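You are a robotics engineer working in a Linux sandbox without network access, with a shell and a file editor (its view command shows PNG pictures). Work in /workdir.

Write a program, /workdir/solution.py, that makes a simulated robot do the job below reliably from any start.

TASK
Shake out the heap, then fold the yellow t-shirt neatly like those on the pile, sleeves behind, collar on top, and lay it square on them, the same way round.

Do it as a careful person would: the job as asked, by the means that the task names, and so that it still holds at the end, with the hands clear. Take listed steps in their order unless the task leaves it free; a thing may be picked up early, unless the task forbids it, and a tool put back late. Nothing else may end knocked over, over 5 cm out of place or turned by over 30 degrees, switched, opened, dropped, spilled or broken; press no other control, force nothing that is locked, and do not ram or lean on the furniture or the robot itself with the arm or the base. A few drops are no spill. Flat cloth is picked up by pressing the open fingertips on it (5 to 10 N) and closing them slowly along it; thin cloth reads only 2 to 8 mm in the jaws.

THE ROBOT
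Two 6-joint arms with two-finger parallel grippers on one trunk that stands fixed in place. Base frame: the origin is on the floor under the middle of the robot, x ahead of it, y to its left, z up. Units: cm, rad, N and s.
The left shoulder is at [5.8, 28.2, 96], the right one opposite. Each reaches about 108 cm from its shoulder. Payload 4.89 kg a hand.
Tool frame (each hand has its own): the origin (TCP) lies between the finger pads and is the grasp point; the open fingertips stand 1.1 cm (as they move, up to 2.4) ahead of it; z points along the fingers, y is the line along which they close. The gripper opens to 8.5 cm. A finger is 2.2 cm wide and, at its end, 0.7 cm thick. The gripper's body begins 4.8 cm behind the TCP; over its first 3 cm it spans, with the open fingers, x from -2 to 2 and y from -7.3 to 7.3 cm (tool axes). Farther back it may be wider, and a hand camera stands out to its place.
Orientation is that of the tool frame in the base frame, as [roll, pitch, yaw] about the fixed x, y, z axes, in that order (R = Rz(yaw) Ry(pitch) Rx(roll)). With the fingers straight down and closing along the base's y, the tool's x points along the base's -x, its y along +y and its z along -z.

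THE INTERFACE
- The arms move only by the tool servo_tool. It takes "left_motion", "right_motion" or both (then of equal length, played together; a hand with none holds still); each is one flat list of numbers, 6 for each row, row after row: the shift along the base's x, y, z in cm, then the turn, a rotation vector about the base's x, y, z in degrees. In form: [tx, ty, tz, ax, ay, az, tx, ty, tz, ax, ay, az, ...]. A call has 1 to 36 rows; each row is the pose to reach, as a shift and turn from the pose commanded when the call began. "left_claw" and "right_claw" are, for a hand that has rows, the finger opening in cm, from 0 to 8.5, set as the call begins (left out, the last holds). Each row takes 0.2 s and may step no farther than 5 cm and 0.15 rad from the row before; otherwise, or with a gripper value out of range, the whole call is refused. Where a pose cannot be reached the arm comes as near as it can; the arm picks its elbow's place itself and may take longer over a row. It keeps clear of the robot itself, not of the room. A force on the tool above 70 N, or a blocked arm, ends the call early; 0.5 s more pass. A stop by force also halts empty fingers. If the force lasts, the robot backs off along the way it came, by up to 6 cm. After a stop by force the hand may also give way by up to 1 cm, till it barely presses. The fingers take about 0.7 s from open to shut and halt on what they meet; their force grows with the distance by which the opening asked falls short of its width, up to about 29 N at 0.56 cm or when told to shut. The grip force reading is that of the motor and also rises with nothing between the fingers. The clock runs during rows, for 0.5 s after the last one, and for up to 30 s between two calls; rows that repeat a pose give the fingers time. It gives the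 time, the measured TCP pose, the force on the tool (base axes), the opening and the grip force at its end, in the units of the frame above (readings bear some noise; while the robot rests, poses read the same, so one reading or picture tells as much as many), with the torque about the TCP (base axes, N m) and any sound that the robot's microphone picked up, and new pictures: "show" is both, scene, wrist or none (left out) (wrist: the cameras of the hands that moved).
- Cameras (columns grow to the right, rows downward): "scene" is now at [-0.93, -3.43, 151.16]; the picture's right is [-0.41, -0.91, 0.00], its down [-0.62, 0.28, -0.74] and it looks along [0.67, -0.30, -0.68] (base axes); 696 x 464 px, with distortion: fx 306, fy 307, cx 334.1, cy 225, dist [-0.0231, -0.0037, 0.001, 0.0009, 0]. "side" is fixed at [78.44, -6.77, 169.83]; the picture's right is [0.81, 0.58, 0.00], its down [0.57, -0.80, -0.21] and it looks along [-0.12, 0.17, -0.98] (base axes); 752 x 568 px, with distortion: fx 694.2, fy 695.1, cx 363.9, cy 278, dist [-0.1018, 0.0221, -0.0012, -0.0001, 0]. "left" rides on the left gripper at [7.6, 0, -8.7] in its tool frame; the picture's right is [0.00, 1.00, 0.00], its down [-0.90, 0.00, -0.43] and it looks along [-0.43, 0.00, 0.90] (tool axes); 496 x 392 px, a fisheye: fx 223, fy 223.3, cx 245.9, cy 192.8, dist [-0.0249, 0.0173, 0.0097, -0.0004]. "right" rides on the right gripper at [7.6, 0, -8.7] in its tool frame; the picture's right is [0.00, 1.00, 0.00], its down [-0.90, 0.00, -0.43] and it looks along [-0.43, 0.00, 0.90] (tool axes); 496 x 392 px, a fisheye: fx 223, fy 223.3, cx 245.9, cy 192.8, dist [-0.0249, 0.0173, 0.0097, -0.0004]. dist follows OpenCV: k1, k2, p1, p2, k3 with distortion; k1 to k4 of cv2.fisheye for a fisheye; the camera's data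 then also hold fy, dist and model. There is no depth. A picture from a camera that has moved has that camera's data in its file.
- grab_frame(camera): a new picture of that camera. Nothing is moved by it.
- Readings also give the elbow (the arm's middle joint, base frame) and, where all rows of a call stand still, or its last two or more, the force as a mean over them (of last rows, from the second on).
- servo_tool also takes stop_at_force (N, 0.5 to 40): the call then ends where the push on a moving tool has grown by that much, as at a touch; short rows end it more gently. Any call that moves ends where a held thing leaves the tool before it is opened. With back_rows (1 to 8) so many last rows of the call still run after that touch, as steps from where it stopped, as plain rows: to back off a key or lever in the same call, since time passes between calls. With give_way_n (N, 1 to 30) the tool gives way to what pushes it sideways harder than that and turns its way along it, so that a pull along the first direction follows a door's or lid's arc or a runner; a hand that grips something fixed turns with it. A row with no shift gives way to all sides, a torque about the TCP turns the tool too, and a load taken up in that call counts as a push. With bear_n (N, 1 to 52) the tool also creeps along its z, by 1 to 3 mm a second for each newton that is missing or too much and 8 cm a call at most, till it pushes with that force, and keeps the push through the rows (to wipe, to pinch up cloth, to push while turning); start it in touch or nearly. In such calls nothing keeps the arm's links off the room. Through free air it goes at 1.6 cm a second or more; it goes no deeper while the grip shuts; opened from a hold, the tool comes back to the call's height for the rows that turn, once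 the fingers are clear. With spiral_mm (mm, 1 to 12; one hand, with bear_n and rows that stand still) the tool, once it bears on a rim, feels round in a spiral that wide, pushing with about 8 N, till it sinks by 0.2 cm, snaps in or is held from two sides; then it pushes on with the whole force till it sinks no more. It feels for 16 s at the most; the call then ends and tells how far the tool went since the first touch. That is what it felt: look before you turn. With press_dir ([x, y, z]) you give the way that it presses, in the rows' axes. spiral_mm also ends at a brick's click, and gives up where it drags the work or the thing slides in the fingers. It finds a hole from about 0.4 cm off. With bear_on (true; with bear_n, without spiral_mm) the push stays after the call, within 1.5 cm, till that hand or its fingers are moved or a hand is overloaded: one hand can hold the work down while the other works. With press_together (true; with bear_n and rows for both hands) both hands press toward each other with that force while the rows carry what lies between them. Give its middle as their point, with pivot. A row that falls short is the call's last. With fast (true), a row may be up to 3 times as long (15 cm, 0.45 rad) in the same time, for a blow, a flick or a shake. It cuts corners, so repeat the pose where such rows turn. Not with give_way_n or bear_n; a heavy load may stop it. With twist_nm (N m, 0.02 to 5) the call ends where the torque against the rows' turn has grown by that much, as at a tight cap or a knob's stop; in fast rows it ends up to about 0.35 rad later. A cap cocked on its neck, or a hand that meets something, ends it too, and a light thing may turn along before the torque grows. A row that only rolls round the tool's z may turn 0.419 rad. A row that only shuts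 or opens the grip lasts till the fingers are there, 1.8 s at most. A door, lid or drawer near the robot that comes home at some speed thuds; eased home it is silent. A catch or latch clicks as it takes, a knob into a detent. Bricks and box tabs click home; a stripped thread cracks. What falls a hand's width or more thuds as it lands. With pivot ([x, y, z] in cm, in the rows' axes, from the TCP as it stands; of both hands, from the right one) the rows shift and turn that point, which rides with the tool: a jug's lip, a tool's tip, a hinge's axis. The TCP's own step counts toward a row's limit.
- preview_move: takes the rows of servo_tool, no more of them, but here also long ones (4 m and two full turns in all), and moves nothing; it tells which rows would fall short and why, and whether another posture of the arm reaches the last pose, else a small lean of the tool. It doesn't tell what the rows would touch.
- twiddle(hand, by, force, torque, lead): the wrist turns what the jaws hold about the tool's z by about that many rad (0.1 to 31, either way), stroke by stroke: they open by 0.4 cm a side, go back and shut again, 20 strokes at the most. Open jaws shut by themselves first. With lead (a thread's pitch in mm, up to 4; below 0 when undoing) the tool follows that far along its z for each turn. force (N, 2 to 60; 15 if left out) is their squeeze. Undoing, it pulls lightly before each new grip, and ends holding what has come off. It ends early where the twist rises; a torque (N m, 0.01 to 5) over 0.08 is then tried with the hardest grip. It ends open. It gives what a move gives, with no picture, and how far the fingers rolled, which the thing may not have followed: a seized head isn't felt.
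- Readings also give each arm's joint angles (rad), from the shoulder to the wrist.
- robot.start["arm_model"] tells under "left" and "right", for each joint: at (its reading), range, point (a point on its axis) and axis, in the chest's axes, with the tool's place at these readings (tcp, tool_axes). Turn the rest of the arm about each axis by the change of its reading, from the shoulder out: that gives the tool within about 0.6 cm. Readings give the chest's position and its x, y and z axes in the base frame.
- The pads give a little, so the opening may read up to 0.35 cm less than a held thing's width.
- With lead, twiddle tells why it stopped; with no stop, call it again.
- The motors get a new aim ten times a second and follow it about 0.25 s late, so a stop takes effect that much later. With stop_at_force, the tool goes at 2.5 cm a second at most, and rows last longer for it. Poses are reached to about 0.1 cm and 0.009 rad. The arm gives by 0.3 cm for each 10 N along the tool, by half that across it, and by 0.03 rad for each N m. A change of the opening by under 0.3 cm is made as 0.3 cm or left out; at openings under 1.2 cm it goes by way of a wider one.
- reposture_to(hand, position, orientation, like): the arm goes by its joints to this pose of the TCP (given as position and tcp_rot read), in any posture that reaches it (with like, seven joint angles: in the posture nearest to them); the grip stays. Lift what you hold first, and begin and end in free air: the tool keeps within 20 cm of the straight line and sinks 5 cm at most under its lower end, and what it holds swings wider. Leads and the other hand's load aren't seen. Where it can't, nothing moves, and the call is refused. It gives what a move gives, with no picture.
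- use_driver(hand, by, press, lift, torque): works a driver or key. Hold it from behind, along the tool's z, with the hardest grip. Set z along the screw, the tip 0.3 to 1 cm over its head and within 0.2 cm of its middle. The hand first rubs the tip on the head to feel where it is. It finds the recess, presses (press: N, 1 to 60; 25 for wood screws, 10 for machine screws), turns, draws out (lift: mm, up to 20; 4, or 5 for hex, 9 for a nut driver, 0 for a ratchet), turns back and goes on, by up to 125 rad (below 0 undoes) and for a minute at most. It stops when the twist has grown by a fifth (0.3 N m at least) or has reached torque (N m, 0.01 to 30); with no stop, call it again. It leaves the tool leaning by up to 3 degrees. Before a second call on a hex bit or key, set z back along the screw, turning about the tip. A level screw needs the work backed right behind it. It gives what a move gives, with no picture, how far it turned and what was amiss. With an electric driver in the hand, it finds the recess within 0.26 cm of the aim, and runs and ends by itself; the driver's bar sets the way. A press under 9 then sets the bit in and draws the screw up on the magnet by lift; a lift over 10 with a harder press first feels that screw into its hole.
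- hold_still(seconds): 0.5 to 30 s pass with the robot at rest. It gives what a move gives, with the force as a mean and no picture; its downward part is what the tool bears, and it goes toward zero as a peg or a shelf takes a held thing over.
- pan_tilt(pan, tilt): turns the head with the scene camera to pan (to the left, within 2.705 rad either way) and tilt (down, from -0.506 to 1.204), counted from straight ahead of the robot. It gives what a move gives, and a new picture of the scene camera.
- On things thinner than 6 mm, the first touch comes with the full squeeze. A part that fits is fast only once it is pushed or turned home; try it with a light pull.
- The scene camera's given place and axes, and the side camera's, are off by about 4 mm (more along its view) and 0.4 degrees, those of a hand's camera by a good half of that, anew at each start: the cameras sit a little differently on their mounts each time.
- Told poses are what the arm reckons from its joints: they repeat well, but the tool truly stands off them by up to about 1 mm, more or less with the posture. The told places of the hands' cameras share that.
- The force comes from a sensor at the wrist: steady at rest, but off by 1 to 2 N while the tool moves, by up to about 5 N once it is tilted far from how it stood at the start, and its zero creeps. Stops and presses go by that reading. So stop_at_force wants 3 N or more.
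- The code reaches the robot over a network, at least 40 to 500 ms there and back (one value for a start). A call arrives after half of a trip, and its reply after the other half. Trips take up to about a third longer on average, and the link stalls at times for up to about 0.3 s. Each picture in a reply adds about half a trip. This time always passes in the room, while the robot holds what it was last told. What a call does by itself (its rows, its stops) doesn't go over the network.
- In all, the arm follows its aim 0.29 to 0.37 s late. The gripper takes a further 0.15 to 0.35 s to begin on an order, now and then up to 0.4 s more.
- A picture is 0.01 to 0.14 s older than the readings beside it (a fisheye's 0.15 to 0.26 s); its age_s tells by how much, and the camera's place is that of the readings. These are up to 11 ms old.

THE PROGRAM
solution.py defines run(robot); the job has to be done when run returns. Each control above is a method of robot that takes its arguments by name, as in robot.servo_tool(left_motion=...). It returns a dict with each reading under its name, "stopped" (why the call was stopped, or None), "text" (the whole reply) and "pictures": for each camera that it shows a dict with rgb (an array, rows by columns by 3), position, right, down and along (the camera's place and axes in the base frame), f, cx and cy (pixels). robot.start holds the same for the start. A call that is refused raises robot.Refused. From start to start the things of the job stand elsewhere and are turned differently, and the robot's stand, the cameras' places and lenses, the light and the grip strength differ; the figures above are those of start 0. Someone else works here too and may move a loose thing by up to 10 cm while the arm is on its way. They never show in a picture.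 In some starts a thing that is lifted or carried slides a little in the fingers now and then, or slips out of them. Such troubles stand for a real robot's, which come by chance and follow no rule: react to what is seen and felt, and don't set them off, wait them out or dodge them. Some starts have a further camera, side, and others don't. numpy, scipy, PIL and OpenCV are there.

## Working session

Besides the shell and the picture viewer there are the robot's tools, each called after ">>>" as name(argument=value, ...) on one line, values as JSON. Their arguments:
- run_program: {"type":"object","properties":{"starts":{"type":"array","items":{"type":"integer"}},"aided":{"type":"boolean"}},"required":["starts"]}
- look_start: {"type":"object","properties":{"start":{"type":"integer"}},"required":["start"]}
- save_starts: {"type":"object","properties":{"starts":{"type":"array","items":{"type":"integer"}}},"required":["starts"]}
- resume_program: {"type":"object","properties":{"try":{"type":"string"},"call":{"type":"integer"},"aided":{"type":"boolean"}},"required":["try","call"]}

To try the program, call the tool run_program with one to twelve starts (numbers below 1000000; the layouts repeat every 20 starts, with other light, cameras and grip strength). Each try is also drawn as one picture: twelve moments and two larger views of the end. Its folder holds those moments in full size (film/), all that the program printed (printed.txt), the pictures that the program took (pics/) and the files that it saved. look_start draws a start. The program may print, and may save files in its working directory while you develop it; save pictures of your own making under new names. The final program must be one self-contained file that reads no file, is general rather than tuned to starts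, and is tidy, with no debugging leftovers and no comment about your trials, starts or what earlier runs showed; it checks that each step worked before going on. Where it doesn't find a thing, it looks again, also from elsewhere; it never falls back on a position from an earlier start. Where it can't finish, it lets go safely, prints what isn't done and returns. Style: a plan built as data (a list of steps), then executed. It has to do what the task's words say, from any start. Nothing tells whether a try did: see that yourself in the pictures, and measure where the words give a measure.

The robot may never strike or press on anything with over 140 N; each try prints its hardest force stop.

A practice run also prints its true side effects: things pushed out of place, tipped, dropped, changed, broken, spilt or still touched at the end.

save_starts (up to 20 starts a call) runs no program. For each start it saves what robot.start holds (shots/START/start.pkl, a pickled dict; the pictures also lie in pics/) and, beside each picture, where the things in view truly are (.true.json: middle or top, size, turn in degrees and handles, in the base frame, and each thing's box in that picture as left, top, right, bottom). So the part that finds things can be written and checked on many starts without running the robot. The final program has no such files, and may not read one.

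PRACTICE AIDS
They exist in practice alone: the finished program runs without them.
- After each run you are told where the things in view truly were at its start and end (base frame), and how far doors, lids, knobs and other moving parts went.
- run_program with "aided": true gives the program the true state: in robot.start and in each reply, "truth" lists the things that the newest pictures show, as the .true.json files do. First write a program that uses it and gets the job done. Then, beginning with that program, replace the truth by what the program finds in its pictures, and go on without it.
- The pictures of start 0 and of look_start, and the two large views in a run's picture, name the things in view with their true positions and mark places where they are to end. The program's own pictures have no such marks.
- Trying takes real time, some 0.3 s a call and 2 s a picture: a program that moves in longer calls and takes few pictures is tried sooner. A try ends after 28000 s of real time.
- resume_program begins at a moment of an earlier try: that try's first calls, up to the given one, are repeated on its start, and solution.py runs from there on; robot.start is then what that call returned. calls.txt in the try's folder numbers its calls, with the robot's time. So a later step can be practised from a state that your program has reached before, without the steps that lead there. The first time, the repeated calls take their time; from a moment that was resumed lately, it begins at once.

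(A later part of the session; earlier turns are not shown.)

View /workdir/tmp/a.png

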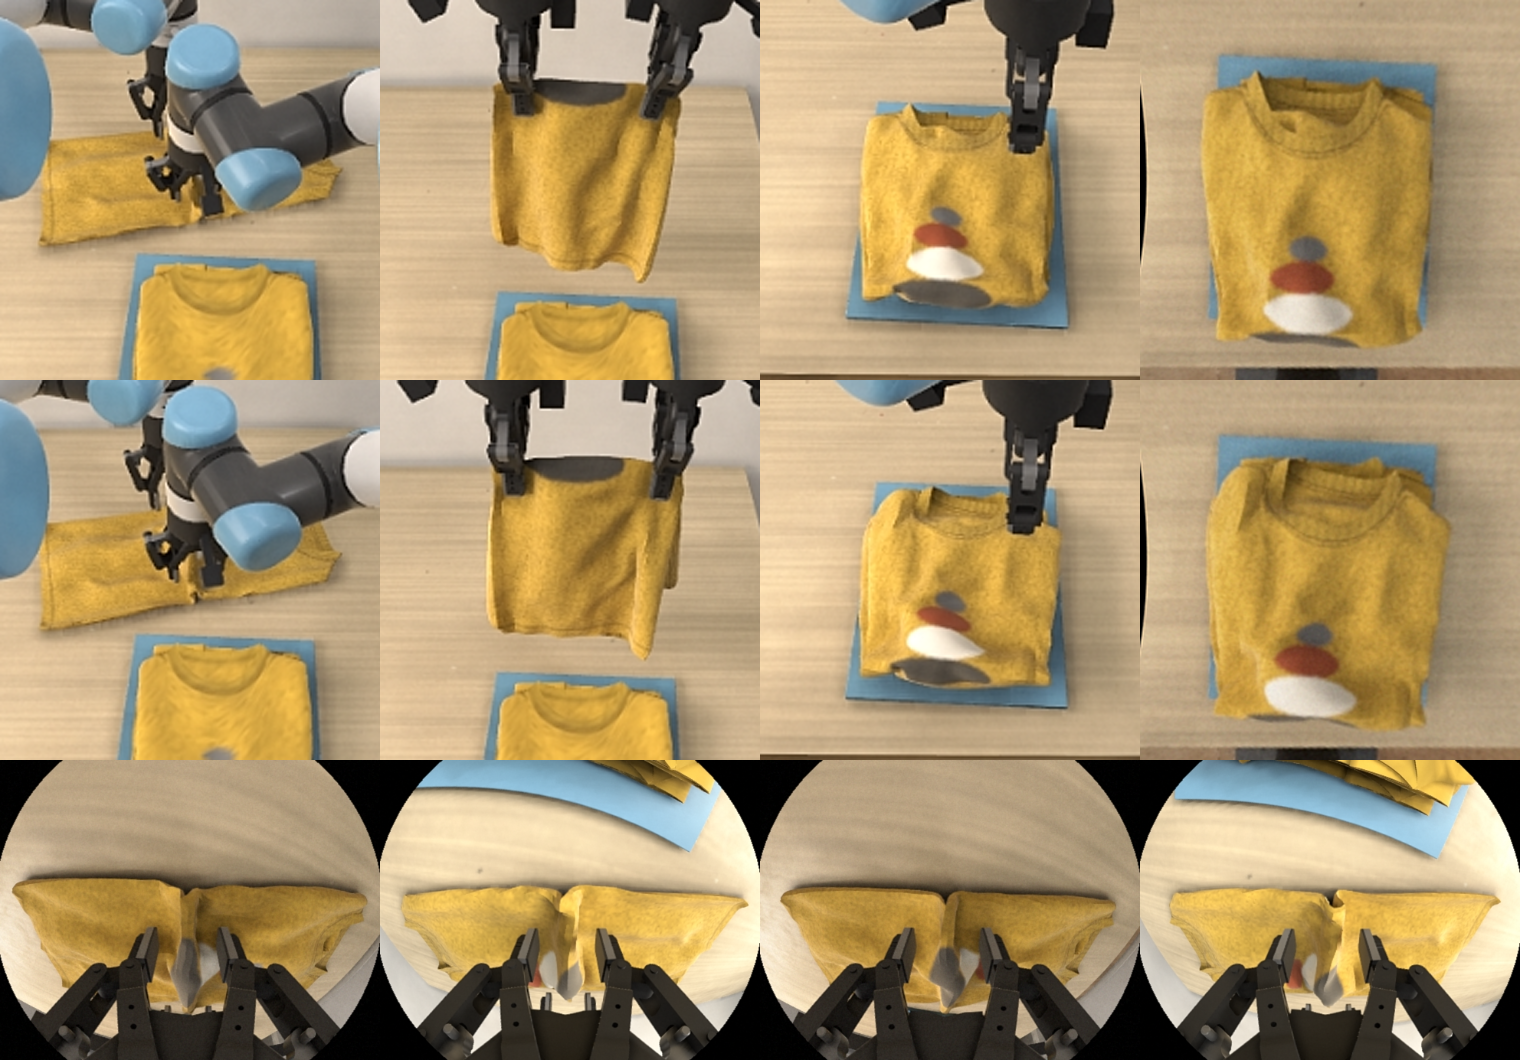

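```bash
cd /workdir; cat tmp/wid.py; python3 tmp/wid.py 009 CDEF; cat tmp/rows.py; grep -h "top 7" runs/009_start284/log.txt | tail -8; cat fake.py; cat tmp/dry.py
```

```text
import glob,re,sys
rows=[]
for f in sorted(glob.glob('/workdir/runs/%s_*/log.txt'%sys.argv[1])):
    k=f.split('start')[1].split('/')[0]; L=open(f).read().split('\n'); look=''
    for i,l in enumerate(L):
        if l.startswith('LOOK'): look=l.split()[1][:2]
        if l.startswith('STEP'): st=l[5]; pts=re.search(r'pts (\[\[.*?\]\])',l).group(1); marks=re.search(r'marks (\[\[.*?\]\])',l).group(1); pin=eval(re.search(r'pinch (\{.*?\})',l).group(1))
        if "'left_claw': 0.0" in l or ("bear_n" in l and ' 6 {' in l and '|l' not in l):
            seq=[x for x in L[i:i+7] if x.startswith('#')][:4]; P=eval(pts); M=eval(marks)
            out=[]
            for h,p in pin.items():
                j=min(range(len(P)),key=lambda j:(P[j][0]-p[0])**2+(P[j][1]-p[1])**2)
                out.append((M[j][1],M[j],[float(w) for x in seq for w in re.findall(r'\|%s .*? w([\d.]+)'%h[0],x)],round((p[4]**2+p[5]**2)**.5)))
            t=[float(re.search(r' t([\d.]+)',x).group(1)) for x in (L[i-1],l)]
            rows.append((st,k,look,round(t[1]-t[0],1),[o[1:] for o in sorted(out)]))
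for r in sorted(rows):
    if r[0] in sys.argv[2]: print(*r)
C 200 05 4.1 [([15.8, 1.7], [0.35, 0.35, 0.35, 0.35], 0), ([24.0, 35.0], [0.47, 0.39, 0.39, 0.35], 10)]
C 207 08 2.5 [([15.8, 1.7], [0.35, 0.35, 0.35, 0.35], 0), ([24.0, 35.0], [0.4, 0.35, 0.35, 0.35], 0)]
C 221 03 6.8 [([15.8, 1.7], [0.44, 0.44, 0.44, 0.44], 0), ([24.0, 35.0], [0.48, 0.44, 0.44, 0.44], 0)]
C 221 08 6.8 [([15.8, 1.7], [0.36, 0.36, 0.36, 0.36], 0), ([24.0, 35.0], [0.48, 0.44, 0.44, 0.44], 5)]
C 242 04 6.9 [([-15.8, 1.7], [0.45, 0.39, 0.39, 0.39], 0), ([-24.0, 35.0], [0.36, 0.36, 0.36, 0.36], 0)]
C 249 08 2.7 [([15.8, 1.7], [0.36, 0.32, 0.32, 0.32], 0), ([24.0, 35.0], [0.29, 0.29, 0.29, 0.29], 35)]
C 263 08 6.7 [([15.8, 1.7], [0.44, 0.4, 0.4, 0.4], 0), ([24.0, 35.0], [0.56, 0.52, 0.52, 0.52], 20)]
C 271 07 2.8 [([-15.8, 1.7], [0.37, 0.31, 0.31, 0.31], 0), ([15.8, 1.7], [0.31, 0.31, 0.31, 0.31], 0)]
C 284 03 6.8 [([-15.8, 1.7], [0.3, 0.27, 0.27, 0.27], 0), ([15.8, 1.7], [0.53, 0.46, 0.46, 0.46], 0)]
C 284 10 2.5 [([-15.8, 1.7], [0.27, 0.27, 0.27, 0.27], 5), ([15.8, 1.7], [0.23, 0.23, 0.23, 0.23], 15)]
C 292 08 6.8 [([-15.8, 1.7], [0.52, 0.43, 0.43, 0.43], 0), ([15.8, 1.7], [0.36, 0.36, 0.36, 0.36], 0)]
C 305 03 6.8 [([15.8, 1.7], [0.24, 0.24, 0.24, 0.24], 0), ([24.0, 35.0], [0.36, 0.36, 0.36, 0.36], 5)]
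C 305 04 6.8 [([15.8, 1.7], [0.43, 0.43, 0.43, 0.43], 0), ([24.0, 35.0], [0.43, 0.4, 0.4, 0.4], 0)]
C 305 05 6.8 [([15.8, 1.7], [0.4, 0.4, 0.4, 0.4], 0), ([24.0, 35.0], [0.4, 0.4, 0.4, 0.4], 0)]
C 317 03 6.9 [([15.8, 1.7], [0.43, 0.4, 0.4, 0.4], 0), ([24.0, 35.0], [0.26, 0.26, 0.26, 0.26], 0)]
C 317 04 6.9 [([15.8, 1.7], [0.49, 0.43, 0.43, 0.43], 5), ([24.0, 35.0], [0.56, 0.56, 0.56, 0.56], 15)]
C 317 07 2.7 [([15.8, 1.7], [0.33, 0.33, 0.33, 0.33], 0), ([24.0, 35.0], [0.49, 0.49, 0.49, 0.49], 0)]
D 207 09 6.7 [([-10.0, 3.2], [0.4, 0.2, 0.2, 0.2], 0), ([-9.0, 44.2], [0.4, 0.35, 0.35, 0.35], 0)]
D 221 09 2.6 [([10.0, 0.8], [0.36, 0.36, 0.36, 0.36], 0), ([9.0, 42.8], [0.28, 0.28, 0.28, 0.24], 0)]
D 242 05 2.5 [([-10.0, 2.4], [0.33, 0.33, 0.33, 0.33], 0), ([-9.0, 42.6], [0.36, 0.36, 0.33, 0.33], 0)]
D 271 08 6.8 [([10.0, 2.6], [0.44, 0.37, 0.37, 0.37], 0), ([9.0, 43.8], [0.41, 0.41, 0.41, 0.41], 0)]
D 284 04 6.7 [([10.0, 2.8], [0.49, 0.19, 0.19, 0.19], 5), ([9.0, 42.4], [0.34, 0.34, 0.34, 0.3], 0)]
D 284 06 2.5 [([10.0, 2.4], [0.42, 0.42, 0.34, 0.34], 0), ([9.0, 45.4], [0.42, 0.42, 0.42, 0.42], 0)]
D 284 08 2.5 [([-6.8, 1.8], [0.23, 0.23, 0.23, 0.23], 0), ([-7.8, 46.2], [0.42, 0.34, 0.34, 0.34], 0)]
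D 305 06 2.6 [([-9.6, 4.8], [0.2, 0.2, 0.2, 0.2], 0), ([-7.8, 43.2], [0.29, 0.29, 0.29, 0.29], 0)]
D 317 05 6.9 [([-10.0, 4.0], [0.23, 0.23, 0.23, 0.23], 0), ([-9.0, 42.6], [0.49, 0.49, 0.49, 0.49], 0)]
D 317 06 6.8 [([10.0, 4.2], [0.23, 0.23, 0.23, 0.23], 0), ([9.0, 43.4], [0.33, 0.33, 0.33, 0.33], 0)]
E 242 06 2.8 [([9.6, 3.0], [0.39, 0.39, 3.0, 3.0], 0), ([8.1, 45.0], [0.33, 0.33, 3.03, 3.03], 0)]
E 284 05 2.0 [([-8.7, 3.8], [0.27, 0.27, 2.96, 2.96], 0), ([-8.1, 44.8], [0.3, 0.3, 3.04, 3.04], 0)]
E 284 07 2.5 [([-9.0, 3.8], [0.34, 0.3, 3.04, 3.04], 0), ([-8.1, 45.6], [0.3, 0.3, 3.0, 3.0], 0)]
E 284 09 2.1 [([7.3, 4.4], [0.3, 0.3, 3.04, 3.04], 0), ([9.2, 44.2], [0.3, 0.27, 2.96, 2.96], 0)]
F 242 07 6.9 [([-8.6, 0.0], [0.45, 0.39, 0.39, 0.39], 5), ([8.6, 0.0], [0.39, 0.24, 0.24, 0.24], 0)]
# python3 tmp/rows.py out.png run_prefix start... : one row of look pictures per start
import sys,glob,cv2,numpy as np
out,pre=sys.argv[1:3]; W=int(sys.argv[3]); rows=[]
for k in sys.argv[4:]:
    fs=sorted(glob.glob(f'/workdir/runs/{pre}_start{k}/[0-9][0-9]_*.png')); ims=[]
    for f in fs:
        im=cv2.imread(f)
        if 'look' in f:
            t=im[:40,:150].copy(); im=im[52:-52,52:-52].copy(); im[:18,:150]=t[:18]; im[18:40,:24]=t[18:40,:24]
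        ims.append(cv2.resize(im,(W,W),interpolation=cv2.INTER_AREA))
    rows.append(ims)
n=max(map(len,rows)); n=min(n,1800//W)
R=[]
for r in rows:
    for i in range(0,len(r),n): q=r[i:i+n]; R.append(np.hstack(q+[np.zeros((W,W,3),np.uint8)]*(n-len(q))))
cv2.imwrite(out,np.vstack(R))
      own [[72.8, 17.7, 74.3], [64.0, 19.5, 74.2], [72.5, -15.1, 74.6], [75.5, -18.2, 74.1]] neck [68.6, -29.2, 74.2] open 0.52 top 77.4
      own [[72.8, 17.7, 74.3], [64.0, 19.5, 74.2], [72.5, -15.1, 74.6], [75.5, -18.2, 74.1]] neck [68.6, -29.2, 74.2] open 0.52 top 77.4
      own [[75.5, 26.9, 74.2], [58.6, 15.1, 75.0], [60.7, -14.6, 74.4], [77.0, -9.2, 74.1]] neck [87.1, -19.8, 74.4] open 0.69 top 78.0
      own [[75.5, 26.9, 74.2], [58.6, 15.1, 75.0], [60.7, -14.6, 74.4], [77.0, -9.2, 74.1]] neck [87.1, -19.8, 74.4] open 0.69 top 78.0
      own [[75.5, 26.9, 74.2], [58.6, 15.1, 75.0], [60.7, -14.6, 74.4], [77.0, -9.2, 74.1]] neck [87.1, -19.8, 74.4] open 0.69 top 78.0
      own [[75.5, 27.5, 74.2], [73.6, 22.3, 74.2], [77.6, -11.0, 74.3], [79.1, -7.4, 75.2]] neck [87.9, -20.1, 74.3] open 0.47 top 77.8
      own [[75.5, 27.5, 74.2], [73.6, 22.3, 74.2], [77.6, -11.0, 74.3], [79.1, -7.4, 75.2]] neck [87.9, -20.1, 74.3] open 0.47 top 77.8
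      own [[47.7, 60.6, 74.5], [37.4, 41.3, 74.4], [58.7, 25.8, 74.7], [75.8, 45.0, 74.1]] neck [72.1, 30.6, 74.1] open 0.7 top 77.6
# kinematic stand-in for the robot, to check that the code runs
import pickle,json,numpy as np,sys,os
from scipy.spatial.transform import Rotation as Rot
class Fake:
    class Refused(Exception): pass
    def __init__(s,k):
        s.start=pickle.load(open(f'/workdir/shots/{k%20}/start.pkl','rb')); s.start['truth']=json.load(open(f'/workdir/shots/{k%20}/pics/000_side.true.json'))['things']; s.s=dict(s.start)
    def servo_tool(s,**kw):
        d=dict(s.s); n=0
        for h in ('left','right'):
            if h+'_motion' in kw:
                m=np.array(kw[h+'_motion']).reshape(-1,6); n=len(m); f=3 if kw.get('fast') else 1
                mm=np.vstack([np.zeros(6),m]); R=Rot.from_rotvec(mm[:,3:],degrees=True)
                assert n<=36 and np.linalg.norm(np.diff(mm[:,:3],axis=0),axis=1).max()<=5*f and (R[1:]*R[:-1].inv()).magnitude().max()<=0.15*f,(h,m.round(1))
                if 'stop_at_force' in kw: m=m[:max(1,2*n//3)]
                d[h+'_position']=list(np.array(d[h+'_position'])+m[-1,:3]); d[h+'_tcp_rot']=list((Rot.from_rotvec(m[-1,3:],degrees=True)*Rot.from_euler('xyz',d[h+'_tcp_rot'])).as_euler('xyz'))
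            if h+'_claw' in kw: d[h+'_width']=max(kw[h+'_claw'],0.4)
        d['t']=round(d['t']+n*.2+.8,1); d['text']='t: 0'; d['stopped']='force' if 'stop_at_force' in kw else None; s.s=d; return d
    def __getattr__(s,n): return lambda **kw: s.s
import os,glob,sys
os.chdir('/workdir/tmp'); exec(open('/workdir/devx.py').read())
sys.path.insert(0,'/workdir'); from fake import Fake
class FS:
    def __init__(s,place,poly,prt):
        s.grid=g=Grid(place.out(np.mean(poly,0)),48,4)
        def fill(P):
            m=np.zeros((g.size,g.size),np.uint8); cv2.fillPoly(m,[(g.cells(place.out(P))[:,::-1]*8).astype(np.int32)],1,shift=3); return m>0
        s.mask=fill(poly); s.seen=np.ones_like(s.mask); el=lambda v,a,b: fill(np.array([0,v])+heading(np.arange(0,360,20))*[a,b])&prt
        r,d=el(29.3,2.8,1.5),el(22,5.3,2); s.yellow=s.mask&~r&~d; s.red=r*0.6; s.blue=s.yellow*-0.8; s.light=d*-0.9
def half(f): return np.array([(0,0),(f[0],0),(f[1],45.7),*PATTERN[6:]])
def draw(im,P,c,closed=True): cv2.polylines(im,[((np.array([125,100])-P)[:,::-1]*2.2*8).astype(np.int32)],closed,c,1,cv2.LINE_AA,3)
ims=[]
_tr=Body.transit
def tr(self,goals,**o):
    try: return _tr(self,goals,**o)
    except Setback as e:
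        pickle.dump((k,self.poses(),goals),open('tf_%d_%d.pkl'%(k,it),'wb')); print('TF',{h:p.round().tolist() for h,p in self.poses().items()},{h:p.round().tolist() for h,p in goals.items()}); raise
Body.transit=tr
if len(sys.argv)>2: HEM_COST=float(sys.argv[2])
for k in eval(sys.argv[1]):
    f=Fake(k); job=Job(f); b=job.body; room=b.room=job.room=true_room(k); room.left=room.right+145; H=job.hands=Hands(b,job.eyes)
    job.eyes.still_there=lambda *a:True; job.eyes.view_pile=lambda:(Frame(room.board.out([0,-.5]),room.board.yaw),np.array([20.5,22.5]),None)
    T=[t for t in f.start['truth'] if t['name']=='yellow t-shirt'][0]; c=np.array(T['centre'][:2]); tip=np.array(T['own_corners'][2][:2])
    poly=heading(np.arange(-80,261,20))*9; poly=np.vstack([poly,[(-1.4,-11.5),(1.4,-11.5)]]); fs=FS(Frame(c,bearing(c-tip)),poly,False)
    im=np.full((250,340,3),255,np.uint8); draw(im,room.board.out(box(room.board_size)),(0,0,0)); draw(im,np.array([(room.front,room.right),(room.back,room.right),(room.back,room.left),(room.front,room.left)]),(0,0,0))
    out=[]
    for it in range(7):
        sh=Shirt(fs,fs.mask); t=time.process_time()
        try: job.eyes.look(spaced(sh.outline,6.0),74,26)
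        except Setback as e: out.append('LOOKFAIL '+str({h:p.round() for h,p in b.poses().items()}))
        try: n,move,way=job.choose(sh)
        except Setback as e: out.append('FAIL '+str(e)); break
        t=time.process_time()-t; job.tried[n]+=1
        keys=[way.pinches,*H.lifting(move,way),*H.laying(move,way)]
        pin=' '.join('%d/%d'%(abs(wrap(p[3]+90-move.closings[0 if len(way.pinches)==1 else int(np.argmin(length(move.points-p[:2])))],180)),length(p[4:])) for p in way.pinches.values())
        out.append(f"{'ABCDEF'[n]}{'h' if n==2 and abs(move.marks[0,1]-move.marks[1,1])<5 else ''} {H.line(way.pinches)[1]:.0f}>{way.angle:.0f}{'+' if way.side>0 else '-'} [{pin}] L{max(length(p[4:]) for q in keys for p in q.values()):.0f}/{max(length(p[4:]) for p in keys[-1].values()):.0f} m{b.course_margin(keys):.1f} {t:.1f}s")
        try: H.make(sh,move,way)
        except Setback as e: out.append('SETBACK '+str(e))
        H.touches=[74.]; room.height=74.
        if n==5: break
        s=np.sign(move.marks[0,0]); Fh=FOLD+.5
        poly=[np.array([(0,-2),(8,18),(9,43),(1,41),(-7,22)]),mirrored([(17.6,0),(17.6,28),(27,33),(25,35)]),mirrored(PATTERN),np.vstack([half(Fh)*[s,1],PATTERN[::-1]*[-s,1]]),mirrored(half(Fh))][n]
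        fs=FS(way.place,poly,n>=2); draw(im,way.place.out(poly),[(200,200,200),(255,150,0),(0,170,0),(0,0,255),(255,0,255)][n])
    print(k,int(f.s['t']),' | '.join(out),flush=True); cv2.putText(im,str(k),(3,14),0,.5,(0,0,255),1); ims.append(im)
while len(ims)%5: ims.append(ims[0]*0)
cv2.imwrite('dry%s.png'%sys.argv[1][6:8].strip(',)'),np.vstack([np.hstack(ims[i:i+5]) for i in range(0,len(ims),5)]))
```

```bash
cd /workdir; python3 tmp/rows.py tmp/a.png 009 180 200 207 221 228 242 249; python3 tmp/rows.py tmp/b.png 009 180 263 271 284 292 305 317; for k in 200 207 221 228 242 249 263 271 284 292 305 317; do echo $k $(grep -E "^(LOOK|STEP|RECOVER|CAPPED|RESULT|Trace)" runs/009_start$k/log.txt | awk '{if($1=="LOOK")printf " %s",$4; else if($1=="STEP") printf "%s",$2; else printf " <%s>",$1}'); done
```

```text
200 304A 565B 992B 1106B 1270C <Traceback>
207 299A 556B 577B 566B 556A 651B 1166B 1344C 1714D 1282 <CAPPED>
221 301A 612B 1110C 1447C <RECOVER> 1450C <RECOVER> 1447B 1356B 1244C 1606D 1508 <CAPPED>
228 303A 575B 1005B <RECOVER> <Traceback> <Traceback>
242 323A 613B 1365B 1498C 1633D 1399E 971F <RESULT>
249 294A 558B 726B 911B 1112A 760B 1199B 1336C 1617 <CAPPED>
263 299A 454B 681B 793B 1065A 732B 1164B 1254C <RECOVER> <Traceback> <Traceback>
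271 294A 613B 542B 509B 501A 687B 1290C 1696D 1387 <CAPPED>
284 309A 557B 1098C 1678D 1380E 958D 1378E 949D 1286E 872C 1339 <CAPPED>
292 325A 642B 533B 528B 531A 725B 1183B 1329C 1628 <CAPPED>
305 307A 632B 1257C 1530C 1565C 1589D 1272B 1299B 1286 <CAPPED>
317 290A 540B 1142C 1432C 1520D 1262D 1312C 1344 <CAPPED>
```

View /workdir/tmp/a.png

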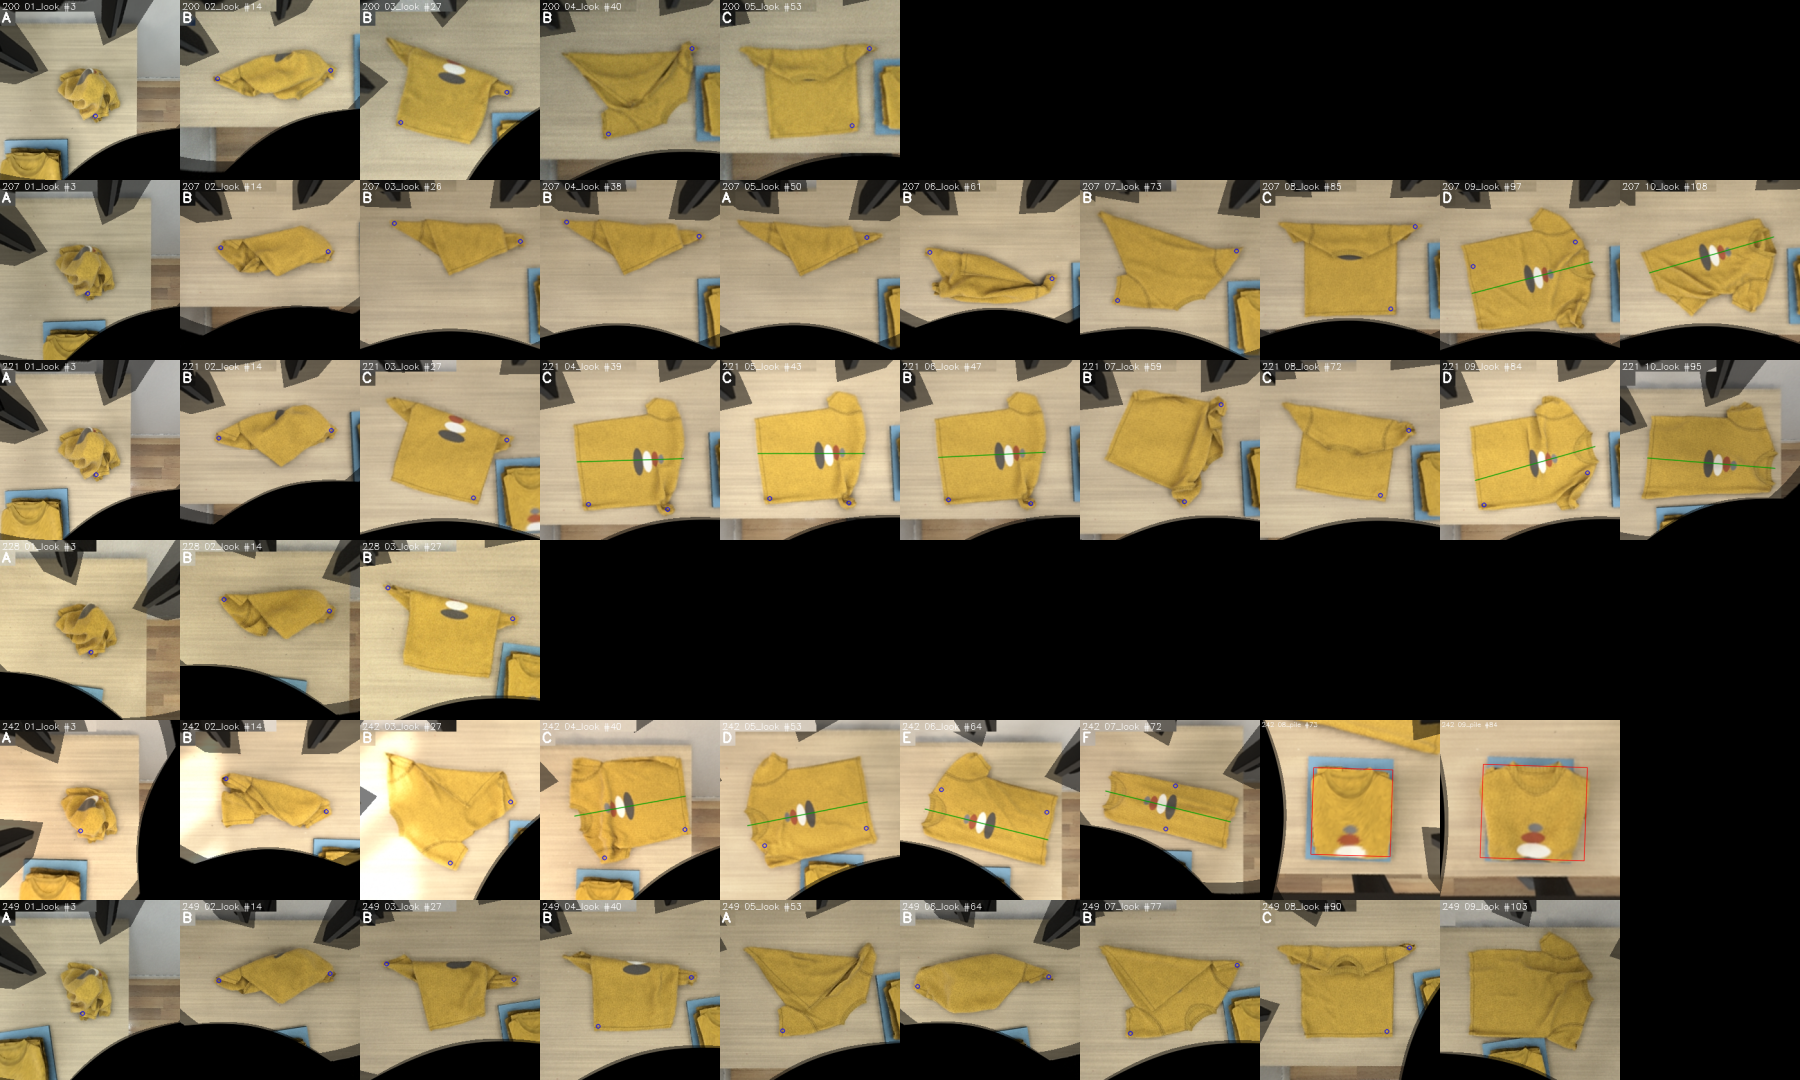

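View /workdir/tmp/b.png

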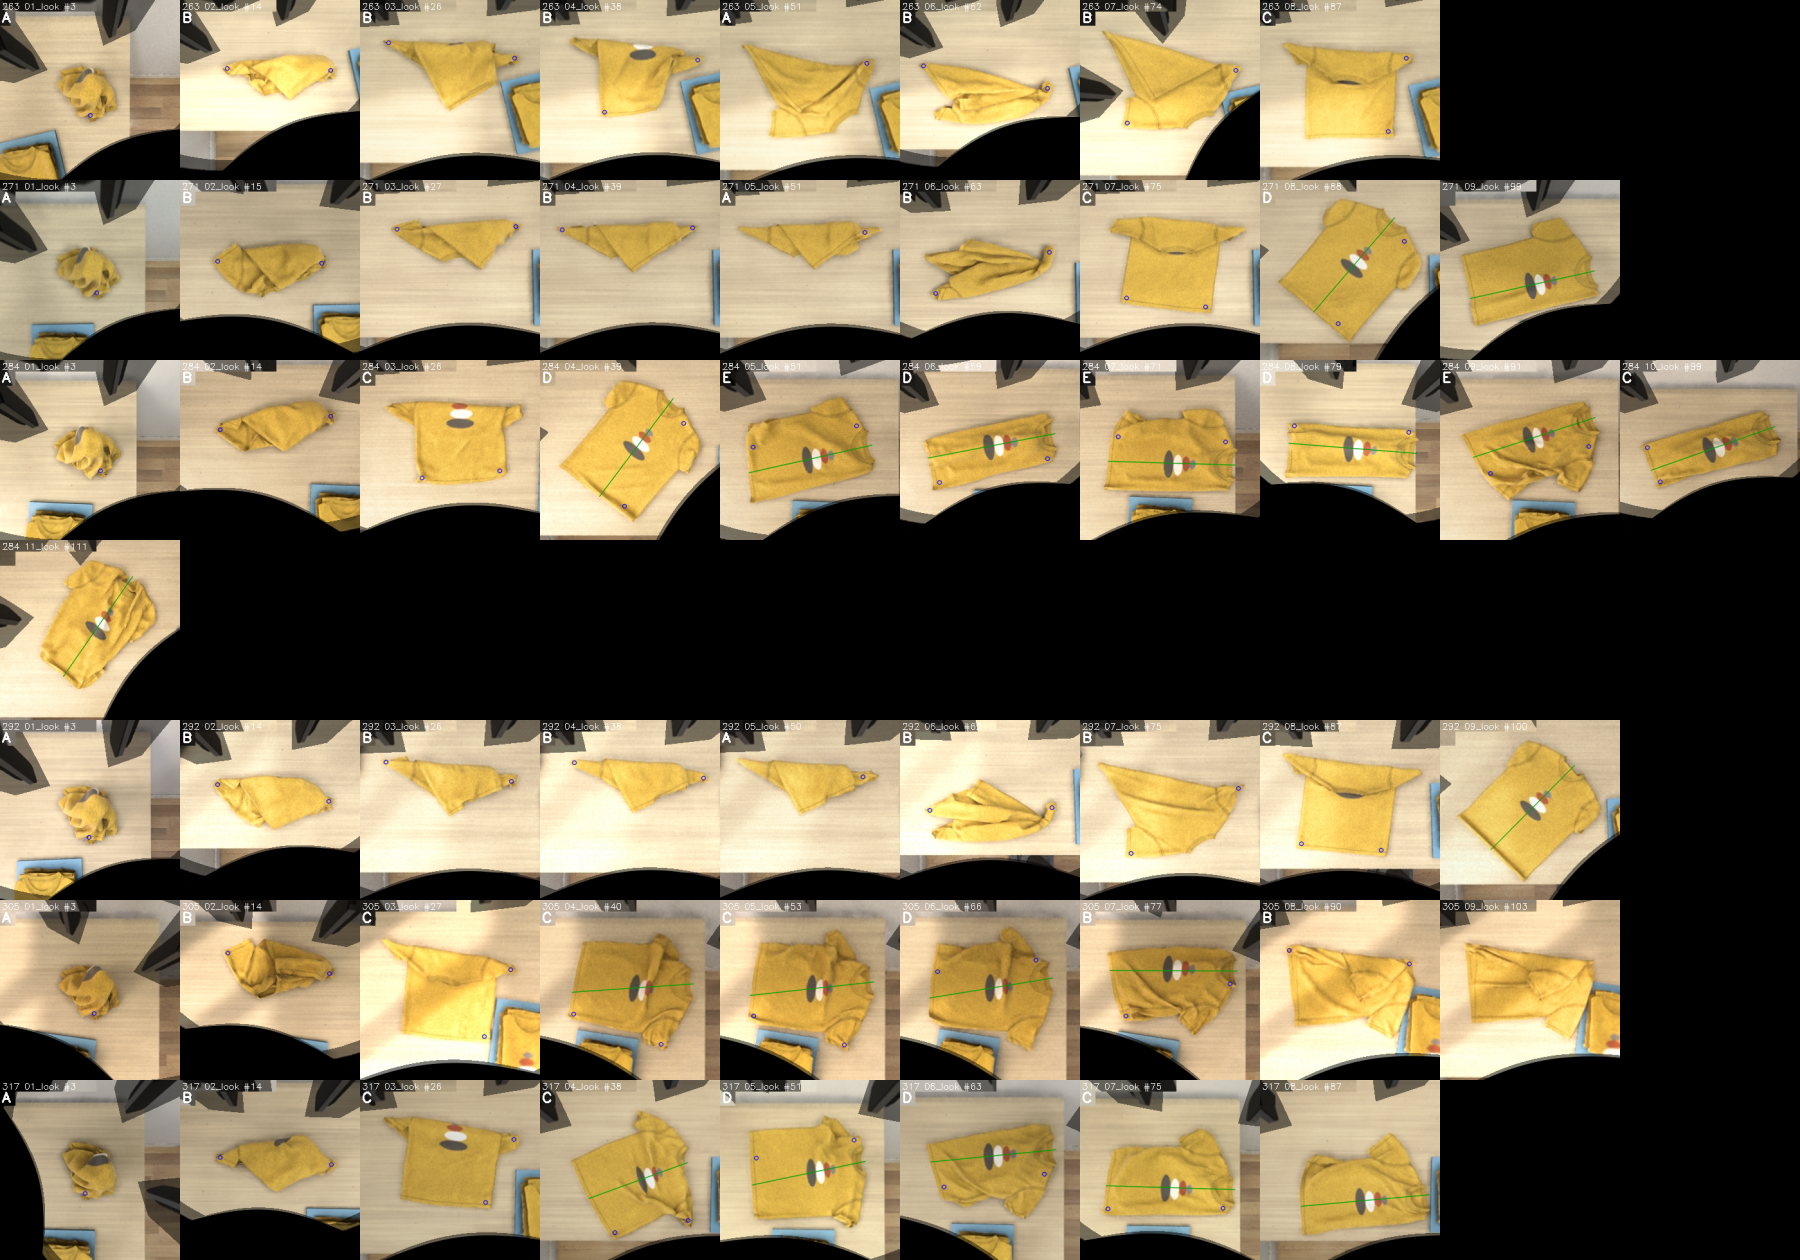

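```bash
cd /workdir; python3 - <<'E'
import glob,pickle,json,numpy as np
for d in sorted(glob.glob('runs/009_*')):
    k=int(d.split('start')[1]); S={}
    T0=json.load(open(f'shots/{k%20}/pics/000_side.true.json'))['things'] if glob.glob(f'shots/{k%20}/pics/000_side.true.json') else []
    for f in sorted(glob.glob(d+'/*_look.pkl')):
        for t in pickle.load(open(f,'rb'))['truth']:
            if t['name']=='shirt board': S.setdefault('b',set()).add(tuple(t['centre'][:2]))
            if t['name']=='yellow t-shirt' and '01_' in f: S['heap']=t['centre']
    print(k,S,[(t['name'],t['centre']) for t in T0 if t['name'] in('yellow t-shirt',)], {t['name'] for t in T0}-{'yellow t-shirt','shirt board','folded yellow t-shirt'})
E
grep -h -B1 -A3 "meet" runs/009_*/log.txt | cut -c1-330 | head -60; cat tmp/col.py
```

```text
200 {'heap': [81.3, -6.7, 77.5]} [('yellow t-shirt', [81.3, -6.7, 77.5])] set()
207 {'heap': [80.1, -4.8, 77.5], 'b': {(46.3, -0.4)}} [('yellow t-shirt', [80.1, -4.8, 77.5])] set()
221 {'heap': [77.6, -9.1, 77.5], 'b': {(48.8, 10.8)}} [('yellow t-shirt', [77.6, -9.1, 77.5])] set()
228 {'heap': [80.8, 13.4, 77.5], 'b': {(44.6, 20.8)}} [('yellow t-shirt', [80.8, 13.4, 77.5])] set()
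242 {'heap': [73.2, -1.3, 77.5]} [('yellow t-shirt', [73.2, -1.3, 77.5])] set()
249 {'heap': [75.0, -4.1, 77.5]} [('yellow t-shirt', [75.0, -4.1, 77.5])] set()
263 {'heap': [78.8, -8.9, 77.5], 'b': {(47.4, 12.3)}} [('yellow t-shirt', [78.9, -8.8, 77.5])] set()
271 {'heap': [81.6, -7.6, 77.5], 'b': {(46.8, 2.0)}} [('yellow t-shirt', [81.6, -7.7, 77.5])] set()
284 {'heap': [75.6, -11.3, 77.5], 'b': {(41.7, -0.4)}} [('yellow t-shirt', [75.6, -11.3, 77.5])] set()
292 {'heap': [82.8, -17.0, 77.5], 'b': {(51.3, -2.6)}} [('yellow t-shirt', [82.8, -17.0, 77.5])] set()
305 {'heap': [75.1, 7.2, 77.5], 'b': {(43.4, 18.5)}} [('yellow t-shirt', [75.1, 7.2, 77.5])] set()
317 {'heap': [77.1, 1.3, 77.5]} [('yellow t-shirt', [77.1, 1.3, 77.5])] set()
#34 servo 11 {'fast': True} c0.0 w1217 t106.8  |l [45.3, 75.0, 126.0] (-71, 0, 0) F[0.0, -0.4, -0.4] w0.31 |r [45.2, 27.1, 126.0] (22, 20, 12) F[-1.2, 0.7, -1.0] w0.47
#35 servo 7 {} c0.0 w1244 t109.5  |l [31.6, 74.5, 119.9] (-71, 0, 0) F[-0.1, -0.1, -0.5] w0.31 |r [30.8, 27.6, 119.4] (22, -11, 13) F[0.4, 0.9, -0.1] w0.47 left hand out of reach, approached as far as the arm can: row 5 (row 5: the arm would meet the other arm; short by 0.9 cm and 0.0 rad)
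#36 servo 18 {} c0.0 w1300 t114.7  |l [66.6, 74.6, 77.7] (-71, 0, 0) F[-0.6, 0.1, 0.1] w0.31 |r [66.7, 27.6, 77.8] (22, 0, 6) F[0.0, -0.3, -0.2] w0.47
#37 servo 1 {'left_claw': 4.0} c0.0 w1319 t117.1  |l [66.7, 74.5, 77.6] (-71, 0, 0) F[-0.3, -0.1, -0.2] w4.06 |r [66.8, 27.6, 77.8] (22, 0, 6) F[-0.5, -0.2, 0.3] w4.02
#38 servo 2 {} c0.0 w1327 t118.2  |l [66.8, 74.5, 86.6] (-71, 0, 0) F[-0.1, -0.1, -0.6] w4.06 |r [66.8, 27.5, 86.7] (22, 2, 8) F[-0.5, 0.1, -0.5] w4.02
--
#63 servo 1 {'left_claw': 4.0} c0.0 w2004 t201.4  |l [32.8, 74.8, 77.6] (-89, 0, 0) F[0.0, -0.1, 0.0] w3.98 |r [32.8, 35.2, 77.6] (90, -3, 4) F[0.8, -0.1, 0.3] w3.98
#64 servo 2 {} c0.0 w2012 t202.5  |l [32.8, 74.8, 86.6] (-89, 0, 0) F[0.2, 0.1, -0.6] w3.98 |r [32.8, 35.2, 85.4] (90, -3, 4) F[0.1, 0.4, -0.5] w3.98 right hand out of reach, approached as far as the arm can: row 2 (row 2: the arm would meet the other arm; short by 1.3 cm and 0.0 rad)
#65 servo 21 {'left_claw': 8.5, 'show': 'wrist'} c0.0 w2018 t204.3  |l [32.8, 74.8, 87.6] (-89, 0, 0) F[-0.1, 0.4, -0.2] w8.5 |r [32.9, 35.2, 85.4] (90, -3, 4) F[0.3, 0.4, -0.3] w8.5 right hand out of reach, approached as far as the arm can: row 1 (row 1: the arm would meet the other arm; short by 2.3 cm and 0.0 rad)
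      own [[58.1, 81.0, 74.3], [27.5, 67.2, 74.7], [31.6, 35.2, 75.6], [75.5, 50.3, 74.2]] neck [55.8, 33.1, 74.2] open 0.86 top 77.3
Traceback (most recent call last):
  File "<string>", line 41, in run
--
STEP C pts [[34.6, 70.0], [32.6, 39.3]] marks [[15.8, 1.7], [24.0, 35.0]] pinch {'left': [35.0, 70.0, 77.0, 86.0, 0.0, 0.0], 'right': [33.0, 39.0, 77.0, 94.0, -1.0, 20.0]} centre [35. 53.] angle 90 side -1.0 span 34.3
#40 servo 22 {'left_claw': 4.0, 'show': 'wrist'} c2.2 w1442 t135.8  |l [35.2, 69.6, 88.6] (84, 0, 0) F[-0.1, -0.2, 0.5] w4.0 |r [33.6, 36.1, 88.4] (90, -1, 19) F[1.0, -0.2, 1.4] w4.04 left hand out of reach, approached as far as the arm can: row 20 (row 20: the arm would meet the other arm; short by 1.1 cm and 0.035 rad) right h
      own [[65.8, 75.3, 74.3], [32.8, 71.0, 74.2], [31.5, 40.2, 75.0], [71.1, 41.9, 74.1]] neck [54.2, 37.2, 74.9] open 0.78 top 78.2
RECOVER a move fell short
#41 servo 1 {'left_claw': 4.0} c0.0 w1445 t137.9  |l [35.2, 69.6, 88.6] (84, 0, 0) F[0.0, -0.3, 0.4] w4.0 |r [33.5, 36.1, 88.4] (90, -1, 19) F[0.5, 0.0, 1.1] w4.04
--
STEP C pts [[34.6, 70.0], [32.8, 39.2]] marks [[15.8, 1.7], [24.0, 35.0]] pinch {'left': [35.0, 70.0, 77.0, 87.0, 0.0, 0.0], 'right': [33.0, 39.0, 77.0, 94.0, -1.0, 15.0]} centre [35. 53.] angle 90 side -1.0 span 34.3
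#44 servo 22 {'left_claw': 4.0, 'show': 'wrist'} c2.7 w1466 t151.9  |l [35.5, 69.2, 89.1] (82, 0, 0) F[-0.5, -0.2, 0.7] w4.0 |r [33.5, 36.7, 88.2] (91, -1, 14) F[0.7, 0.0, 0.9] w4.04 left hand out of reach, approached as far as the arm can: row 20 (row 20: the arm would meet the other arm; short by 1.8 cm and 0.07 rad) right han
      own [[65.8, 75.3, 74.3], [32.8, 71.0, 74.2], [31.5, 40.2, 75.0], [71.1, 41.9, 74.1]] neck [54.2, 37.2, 74.9] open 0.78 top 78.2
RECOVER a move fell short
#45 servo 1 {'left_claw': 4.0} c0.0 w1468 t153.1  |l [35.5, 69.2, 89.1] (82, 0, 0) F[-0.5, 0.0, 0.5] w4.0 |r [33.5, 36.7, 88.2] (91, -1, 14) F[0.4, 0.0, 0.7] w4.04
--
#33 servo 2 {'stop_at_force': 3.5} c0.0 w1080 t96.7  |l [51.2, 84.2, 126.1] (61, 0, 0) F[-0.6, -0.7, -0.2] w0.41 |r [44.5, 33.4, 126.1] (118, 13, 26) F[0.1, 1.1, -0.3] w0.44
#34 servo 11 {'fast': True} c0.0 w1097 t97.9  |l [41.1, 85.5, 120.2] (61, 0, 0) F[-0.2, -0.5, -0.3] w0.41 |r [33.6, 34.8, 119.6] (118, 13, 26) F[0.1, 0.2, 0.5] w0.44 left hand out of reach, approached as far as the arm can: row 2 (row 2: the arm would meet the other arm; short by 2.0 cm and 0.0 rad) right hand out of reach, appr
RECOVER a move fell short
#35 servo 1 {} c0.0 w1120 t99.4  |r [33.6, 34.8, 119.6] (118, 13, 26) F[0.8, -0.1, 0.5] w4.05
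#36 servo 2 {} c0.0 w1130 t100.3  |r [33.6, 34.8, 119.6] (118, 13, 26) F[0.5, 0.0, 0.3] w4.05 right hand out of reach, approached as far as the arm can: row 1 (row 1: the arm would meet the other arm; short by 4.5 cm and 0.0 rad)
Traceback (most recent call last):
  File "core.py", line 1349, in work
    self.hands.make(shirt, move, way)
--
#97 servo 1 {'left_claw': 4.0} c0.0 w2862 t294.8  |l [30.6, 73.6, 77.6] (-90, 0, 0) F[-0.3, 0.0, 0.3] w4.0 |r [30.6, 35.7, 77.7] (90, -11, 3) F[-0.1, 0.1, -0.3] w4.0
#98 servo 2 {} c0.0 w2870 t295.8  |l [30.6, 73.5, 82.1] (-90, 0, 0) F[-0.4, -0.2, 0.2] w4.0 |r [30.6, 35.6, 81.6] (90, -11, 3) F[0.4, 0.1, -0.2] w4.0 right hand out of reach, approached as far as the arm can: row 1 (row 1: the arm would meet the other arm; short by 0.6 cm and 0.0 rad)
RECOVER a move fell short
#99 servo 1 {'left_claw': 4.0} c0.0 w2877 t296.8  |l [30.6, 73.5, 82.1] (-90, 0, 0) F[0.0, -0.1, -0.1] w4.0 |r [30.6, 35.7, 81.6] (90, -11, 3) F[0.0, 0.2, -0.5] w4.0
#100 servo 2 {} c0.0 w2879 t297.7  |l [30.6, 73.6, 86.6] (-90, 0, 0) F[-0.5, -0.3, -0.2] w4.0 |r [30.6, 35.6, 81.6] (90, -11, 3) F[0.7, 0.3, -0.4] w4.0 right hand out of reach, approached as far as the arm can: row 1 (row 1: the arm would meet the other arm; short by 4.5 cm and 0.0 rad)
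Traceback (most recent call last):
  File "core.py", line 1349, in work
    self.hands.make(shirt, move, way)
import os,glob,sys,re
os.chdir('/workdir/tmp'); exec(open('/workdir/devx.py').read())
sys.path.insert(0,'/workdir'); from fake import Fake
names=['up%d'%k for k in range(8)]+['base','knee','elb6']+['fore%d'%k for k in range(8)]+['hinge','hi','inner','io','h26','h20','h15','h10','cab','cam','f1','f2','t1','t2']
def show(k,L,R):
    b=Body(Fake(k)); L,R=np.array(L,float),np.array(R,float)
    (a,ar),(c,cr)=b.arms['left'].balls(L),b.arms['right'].balls(R)
    d=length(a[:,None]-c)-ar[:,None]-cr-2.5; o=np.argsort(d.ravel())[:4]
    print(k,L,R,[(names[i//len(cr)],names[i%len(cr)],round(d.ravel()[i],1)) for i in o])
for f in sorted(glob.glob('/workdir/runs/0*/log.txt')):
    for l in open(f):
        if 'meet the other' in l:
            m=re.findall(r'\|(.) \[(.*?)\] \((.*?)\)',l)
            if len(m)==2 and all(x[2].count(',')==2 for x in m): show(int(f.split('start')[1].split('/')[0]),*[eval(x[1]+','+x[2]) for x in m])
```

```bash
cd /workdir; python3 - <<'E'
import glob,pickle,json,numpy as np
for d in sorted(glob.glob('runs/009_*')):
    k=int(d.split('start')[1]); l=json.load(open('layouts.json'))[str(k%20)]
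    fs=sorted(glob.glob(d+'/*_look.pkl')); r=pickle.load(open(fs[0],'rb'))['room']; r2=pickle.load(open(fs[-1],'rb'))['room']
    print(k,[round(float(r[n]),1) for n in('height','pile_top')],[round(float(r2[n]),1) for n in('height','pile_top')],'front/back/right err',round(r['front']-l['xb']+80,1),round(r['back']-l['xb'],1),round(r['right']-l['ye'],1),'left',round(r['left']),'board',(r['board']['origin']-[l['px'],l['py']]).round(1),round(r['board']['yaw']-l['yaw'],1),r['board_size'].round(1),len(r['clutter']))
for k in range(20):
    T={}
    for f in glob.glob(f'shots/{k}/pics/*.true.json'):
        for t in json.load(open(f))['things']: T[(t['name'],round(t['centre'][2]))]=t
    b=[t for t in T.values() if t['name']=='shirt board'][0]; s=max([t for t in T.values() if t['name'].startswith('folded')],key=lambda t:t['centre'][2])
    print(k,len([t for t in T.values() if t['name'].startswith('folded')]),np.subtract(s['centre'],b['centre']).round(1),s['yaw']-b['yaw'],s['size'],s['foot_top_z'],{n for n,_ in T}-{'yellow t-shirt','shirt board','folded yellow t-shirt'})
E
grep -h PILE runs/009*/log.txt
```

```text
200 [73.6, 77.4] [73.6, 77.4] front/back/right err -1.2 0.1 0.0 left 124 board [-0.1  0.2] 0.0 [23.4 28.3] 19
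207 [73.8, 77.6] [73.6, 77.4] front/back/right err -1.8 0.1 0.1 left 113 board [-0.1 -0.1] -0.5 [23.6 28.5] 25
221 [73.6, 77.4] [73.7, 77.5] front/back/right err 4.6 -0.3 -0.1 left 125 board [-0.1  0.2] -0.1 [23.7 28.7] 26
228 [73.8, 77.4] [73.9, 77.5] front/back/right err -1.3 -0.3 0.2 left 135 board [ 0.4 -0. ] -0.3 [23.8 28.5] 25
242 [73.8, 77.6] [73.6, 77.4] front/back/right err 1.9 0.2 0.3 left 127 board [0.  0.4] 0.2 [23.4 28.3] 24
249 [73.6, 76.8] [73.6, 76.8] front/back/right err 8.5 0.6 -0.5 left 128 board [-0.2 -0.2] -0.5 [23.6 28.6] 19
263 [73.4, 76.8] [73.6, 77.0] front/back/right err -2.8 -0.3 -0.3 left 124 board [-0.  -0.1] -0.0 [23.5 28.4] 19
271 [73.8, 77.4] [73.6, 77.2] front/back/right err -1.9 -0.6 -1.1 left 116 board [-0.2  0.1] -0.1 [23.5 28.3] 24
284 [73.4, 77.4] [73.6, 77.6] front/back/right err 3.8 1.1 1.7 left 114 board [-0.3  0.1] -0.2 [23.6 28.8] 22
292 [73.0, 77.0] [73.6, 77.6] front/back/right err -2.1 0.7 -0.2 left 110 board [0.3 0.2] 0.3 [23.8 28.8] 23
305 [73.8, 77.6] [73.8, 77.6] front/back/right err 0.4 1.5 -0.1 left 128 board [-0.  -0.1] -0.1 [23.4 28. ] 24
317 [73.6, 77.6] [73.5, 77.5] front/back/right err -0.9 0.2 0.7 left 126 board [-0.1 -0. ] -0.1 [23.4 28.5] 23
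0 2 [-0.5 -0.3  3.5] 1.0 [21.5, 24.4, 2.1] [76.9, 78.9] set()
1 2 [-0.6 -0.4  3.5] 1.0 [21.5, 24.4, 2.1] [76.9, 78.9] set()
2 2 [-0.6 -0.2  3.5] 2.0 [21.5, 24.4, 2.1] [76.9, 78.9] set()
3 2 [-0.4 -0.4  3.5] 1.0 [21.5, 24.4, 2.1] [76.9, 78.9] set()
4 2 [-0.6 -0.3  3.5] 1.0 [21.5, 24.4, 2.1] [76.9, 78.9] set()
5 2 [-0.6 -0.2  3.5] 1.0 [21.5, 24.4, 2.1] [76.9, 78.9] set()
6 2 [-0.6 -0.2  3.5] 1.0 [21.5, 24.4, 2.1] [76.9, 78.9] set()
7 2 [-0.6 -0.3  3.5] 1.0 [21.5, 24.4, 2.1] [76.9, 78.9] set()
8 2 [-0.5 -0.2  3.5] 1.0 [21.5, 24.4, 2.1] [76.9, 78.9] set()
9 2 [-0.5 -0.3  3.5] 1.0 [21.5, 24.4, 2.1] [76.9, 78.9] set()
10 2 [-0.6 -0.3  3.5] 1.0 [21.5, 24.4, 2.1] [76.9, 78.9] set()
11 2 [-0.5 -0.2  3.5] 1.0 [21.5, 24.4, 2.1] [76.9, 78.9] set()
12 2 [-0.5 -0.3  3.5] 2.0 [21.5, 24.4, 2.1] [76.9, 78.9] set()
13 2 [-0.6 -0.2  3.5] 1.0 [21.5, 24.4, 2.1] [76.9, 78.9] set()
14 2 [-0.6 -0.2  3.5] 1.0 [21.5, 24.4, 2.1] [76.9, 78.9] set()
15 2 [-0.6 -0.2  3.5] 2.0 [21.5, 24.4, 2.1] [76.9, 78.9] set()
16 2 [-0.5 -0.3  3.5] 1.0 [21.5, 24.4, 2.1] [76.9, 78.9] set()
17 2 [-0.6 -0.3  3.5] 1.0 [21.5, 24.4, 2.1] [76.9, 78.9] set()
18 2 [-0.5 -0.3  3.5] 1.0 [21.5, 24.4, 2.1] [76.9, 78.9] set()
19 2 [-0.6 -0.1  3.5] 1.0 [21.5, 24.4, 2.1] [76.9, 78.9] set()
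PILE [40.6 12.1] -1.8 [21.2 23.1] [33.27334398 12.90020444] top 77.39000000000001
PILE [40.5 11.6] -1.8 [27.7 24.9] [33.8607311  11.70813387] top 77.39000000000001
```

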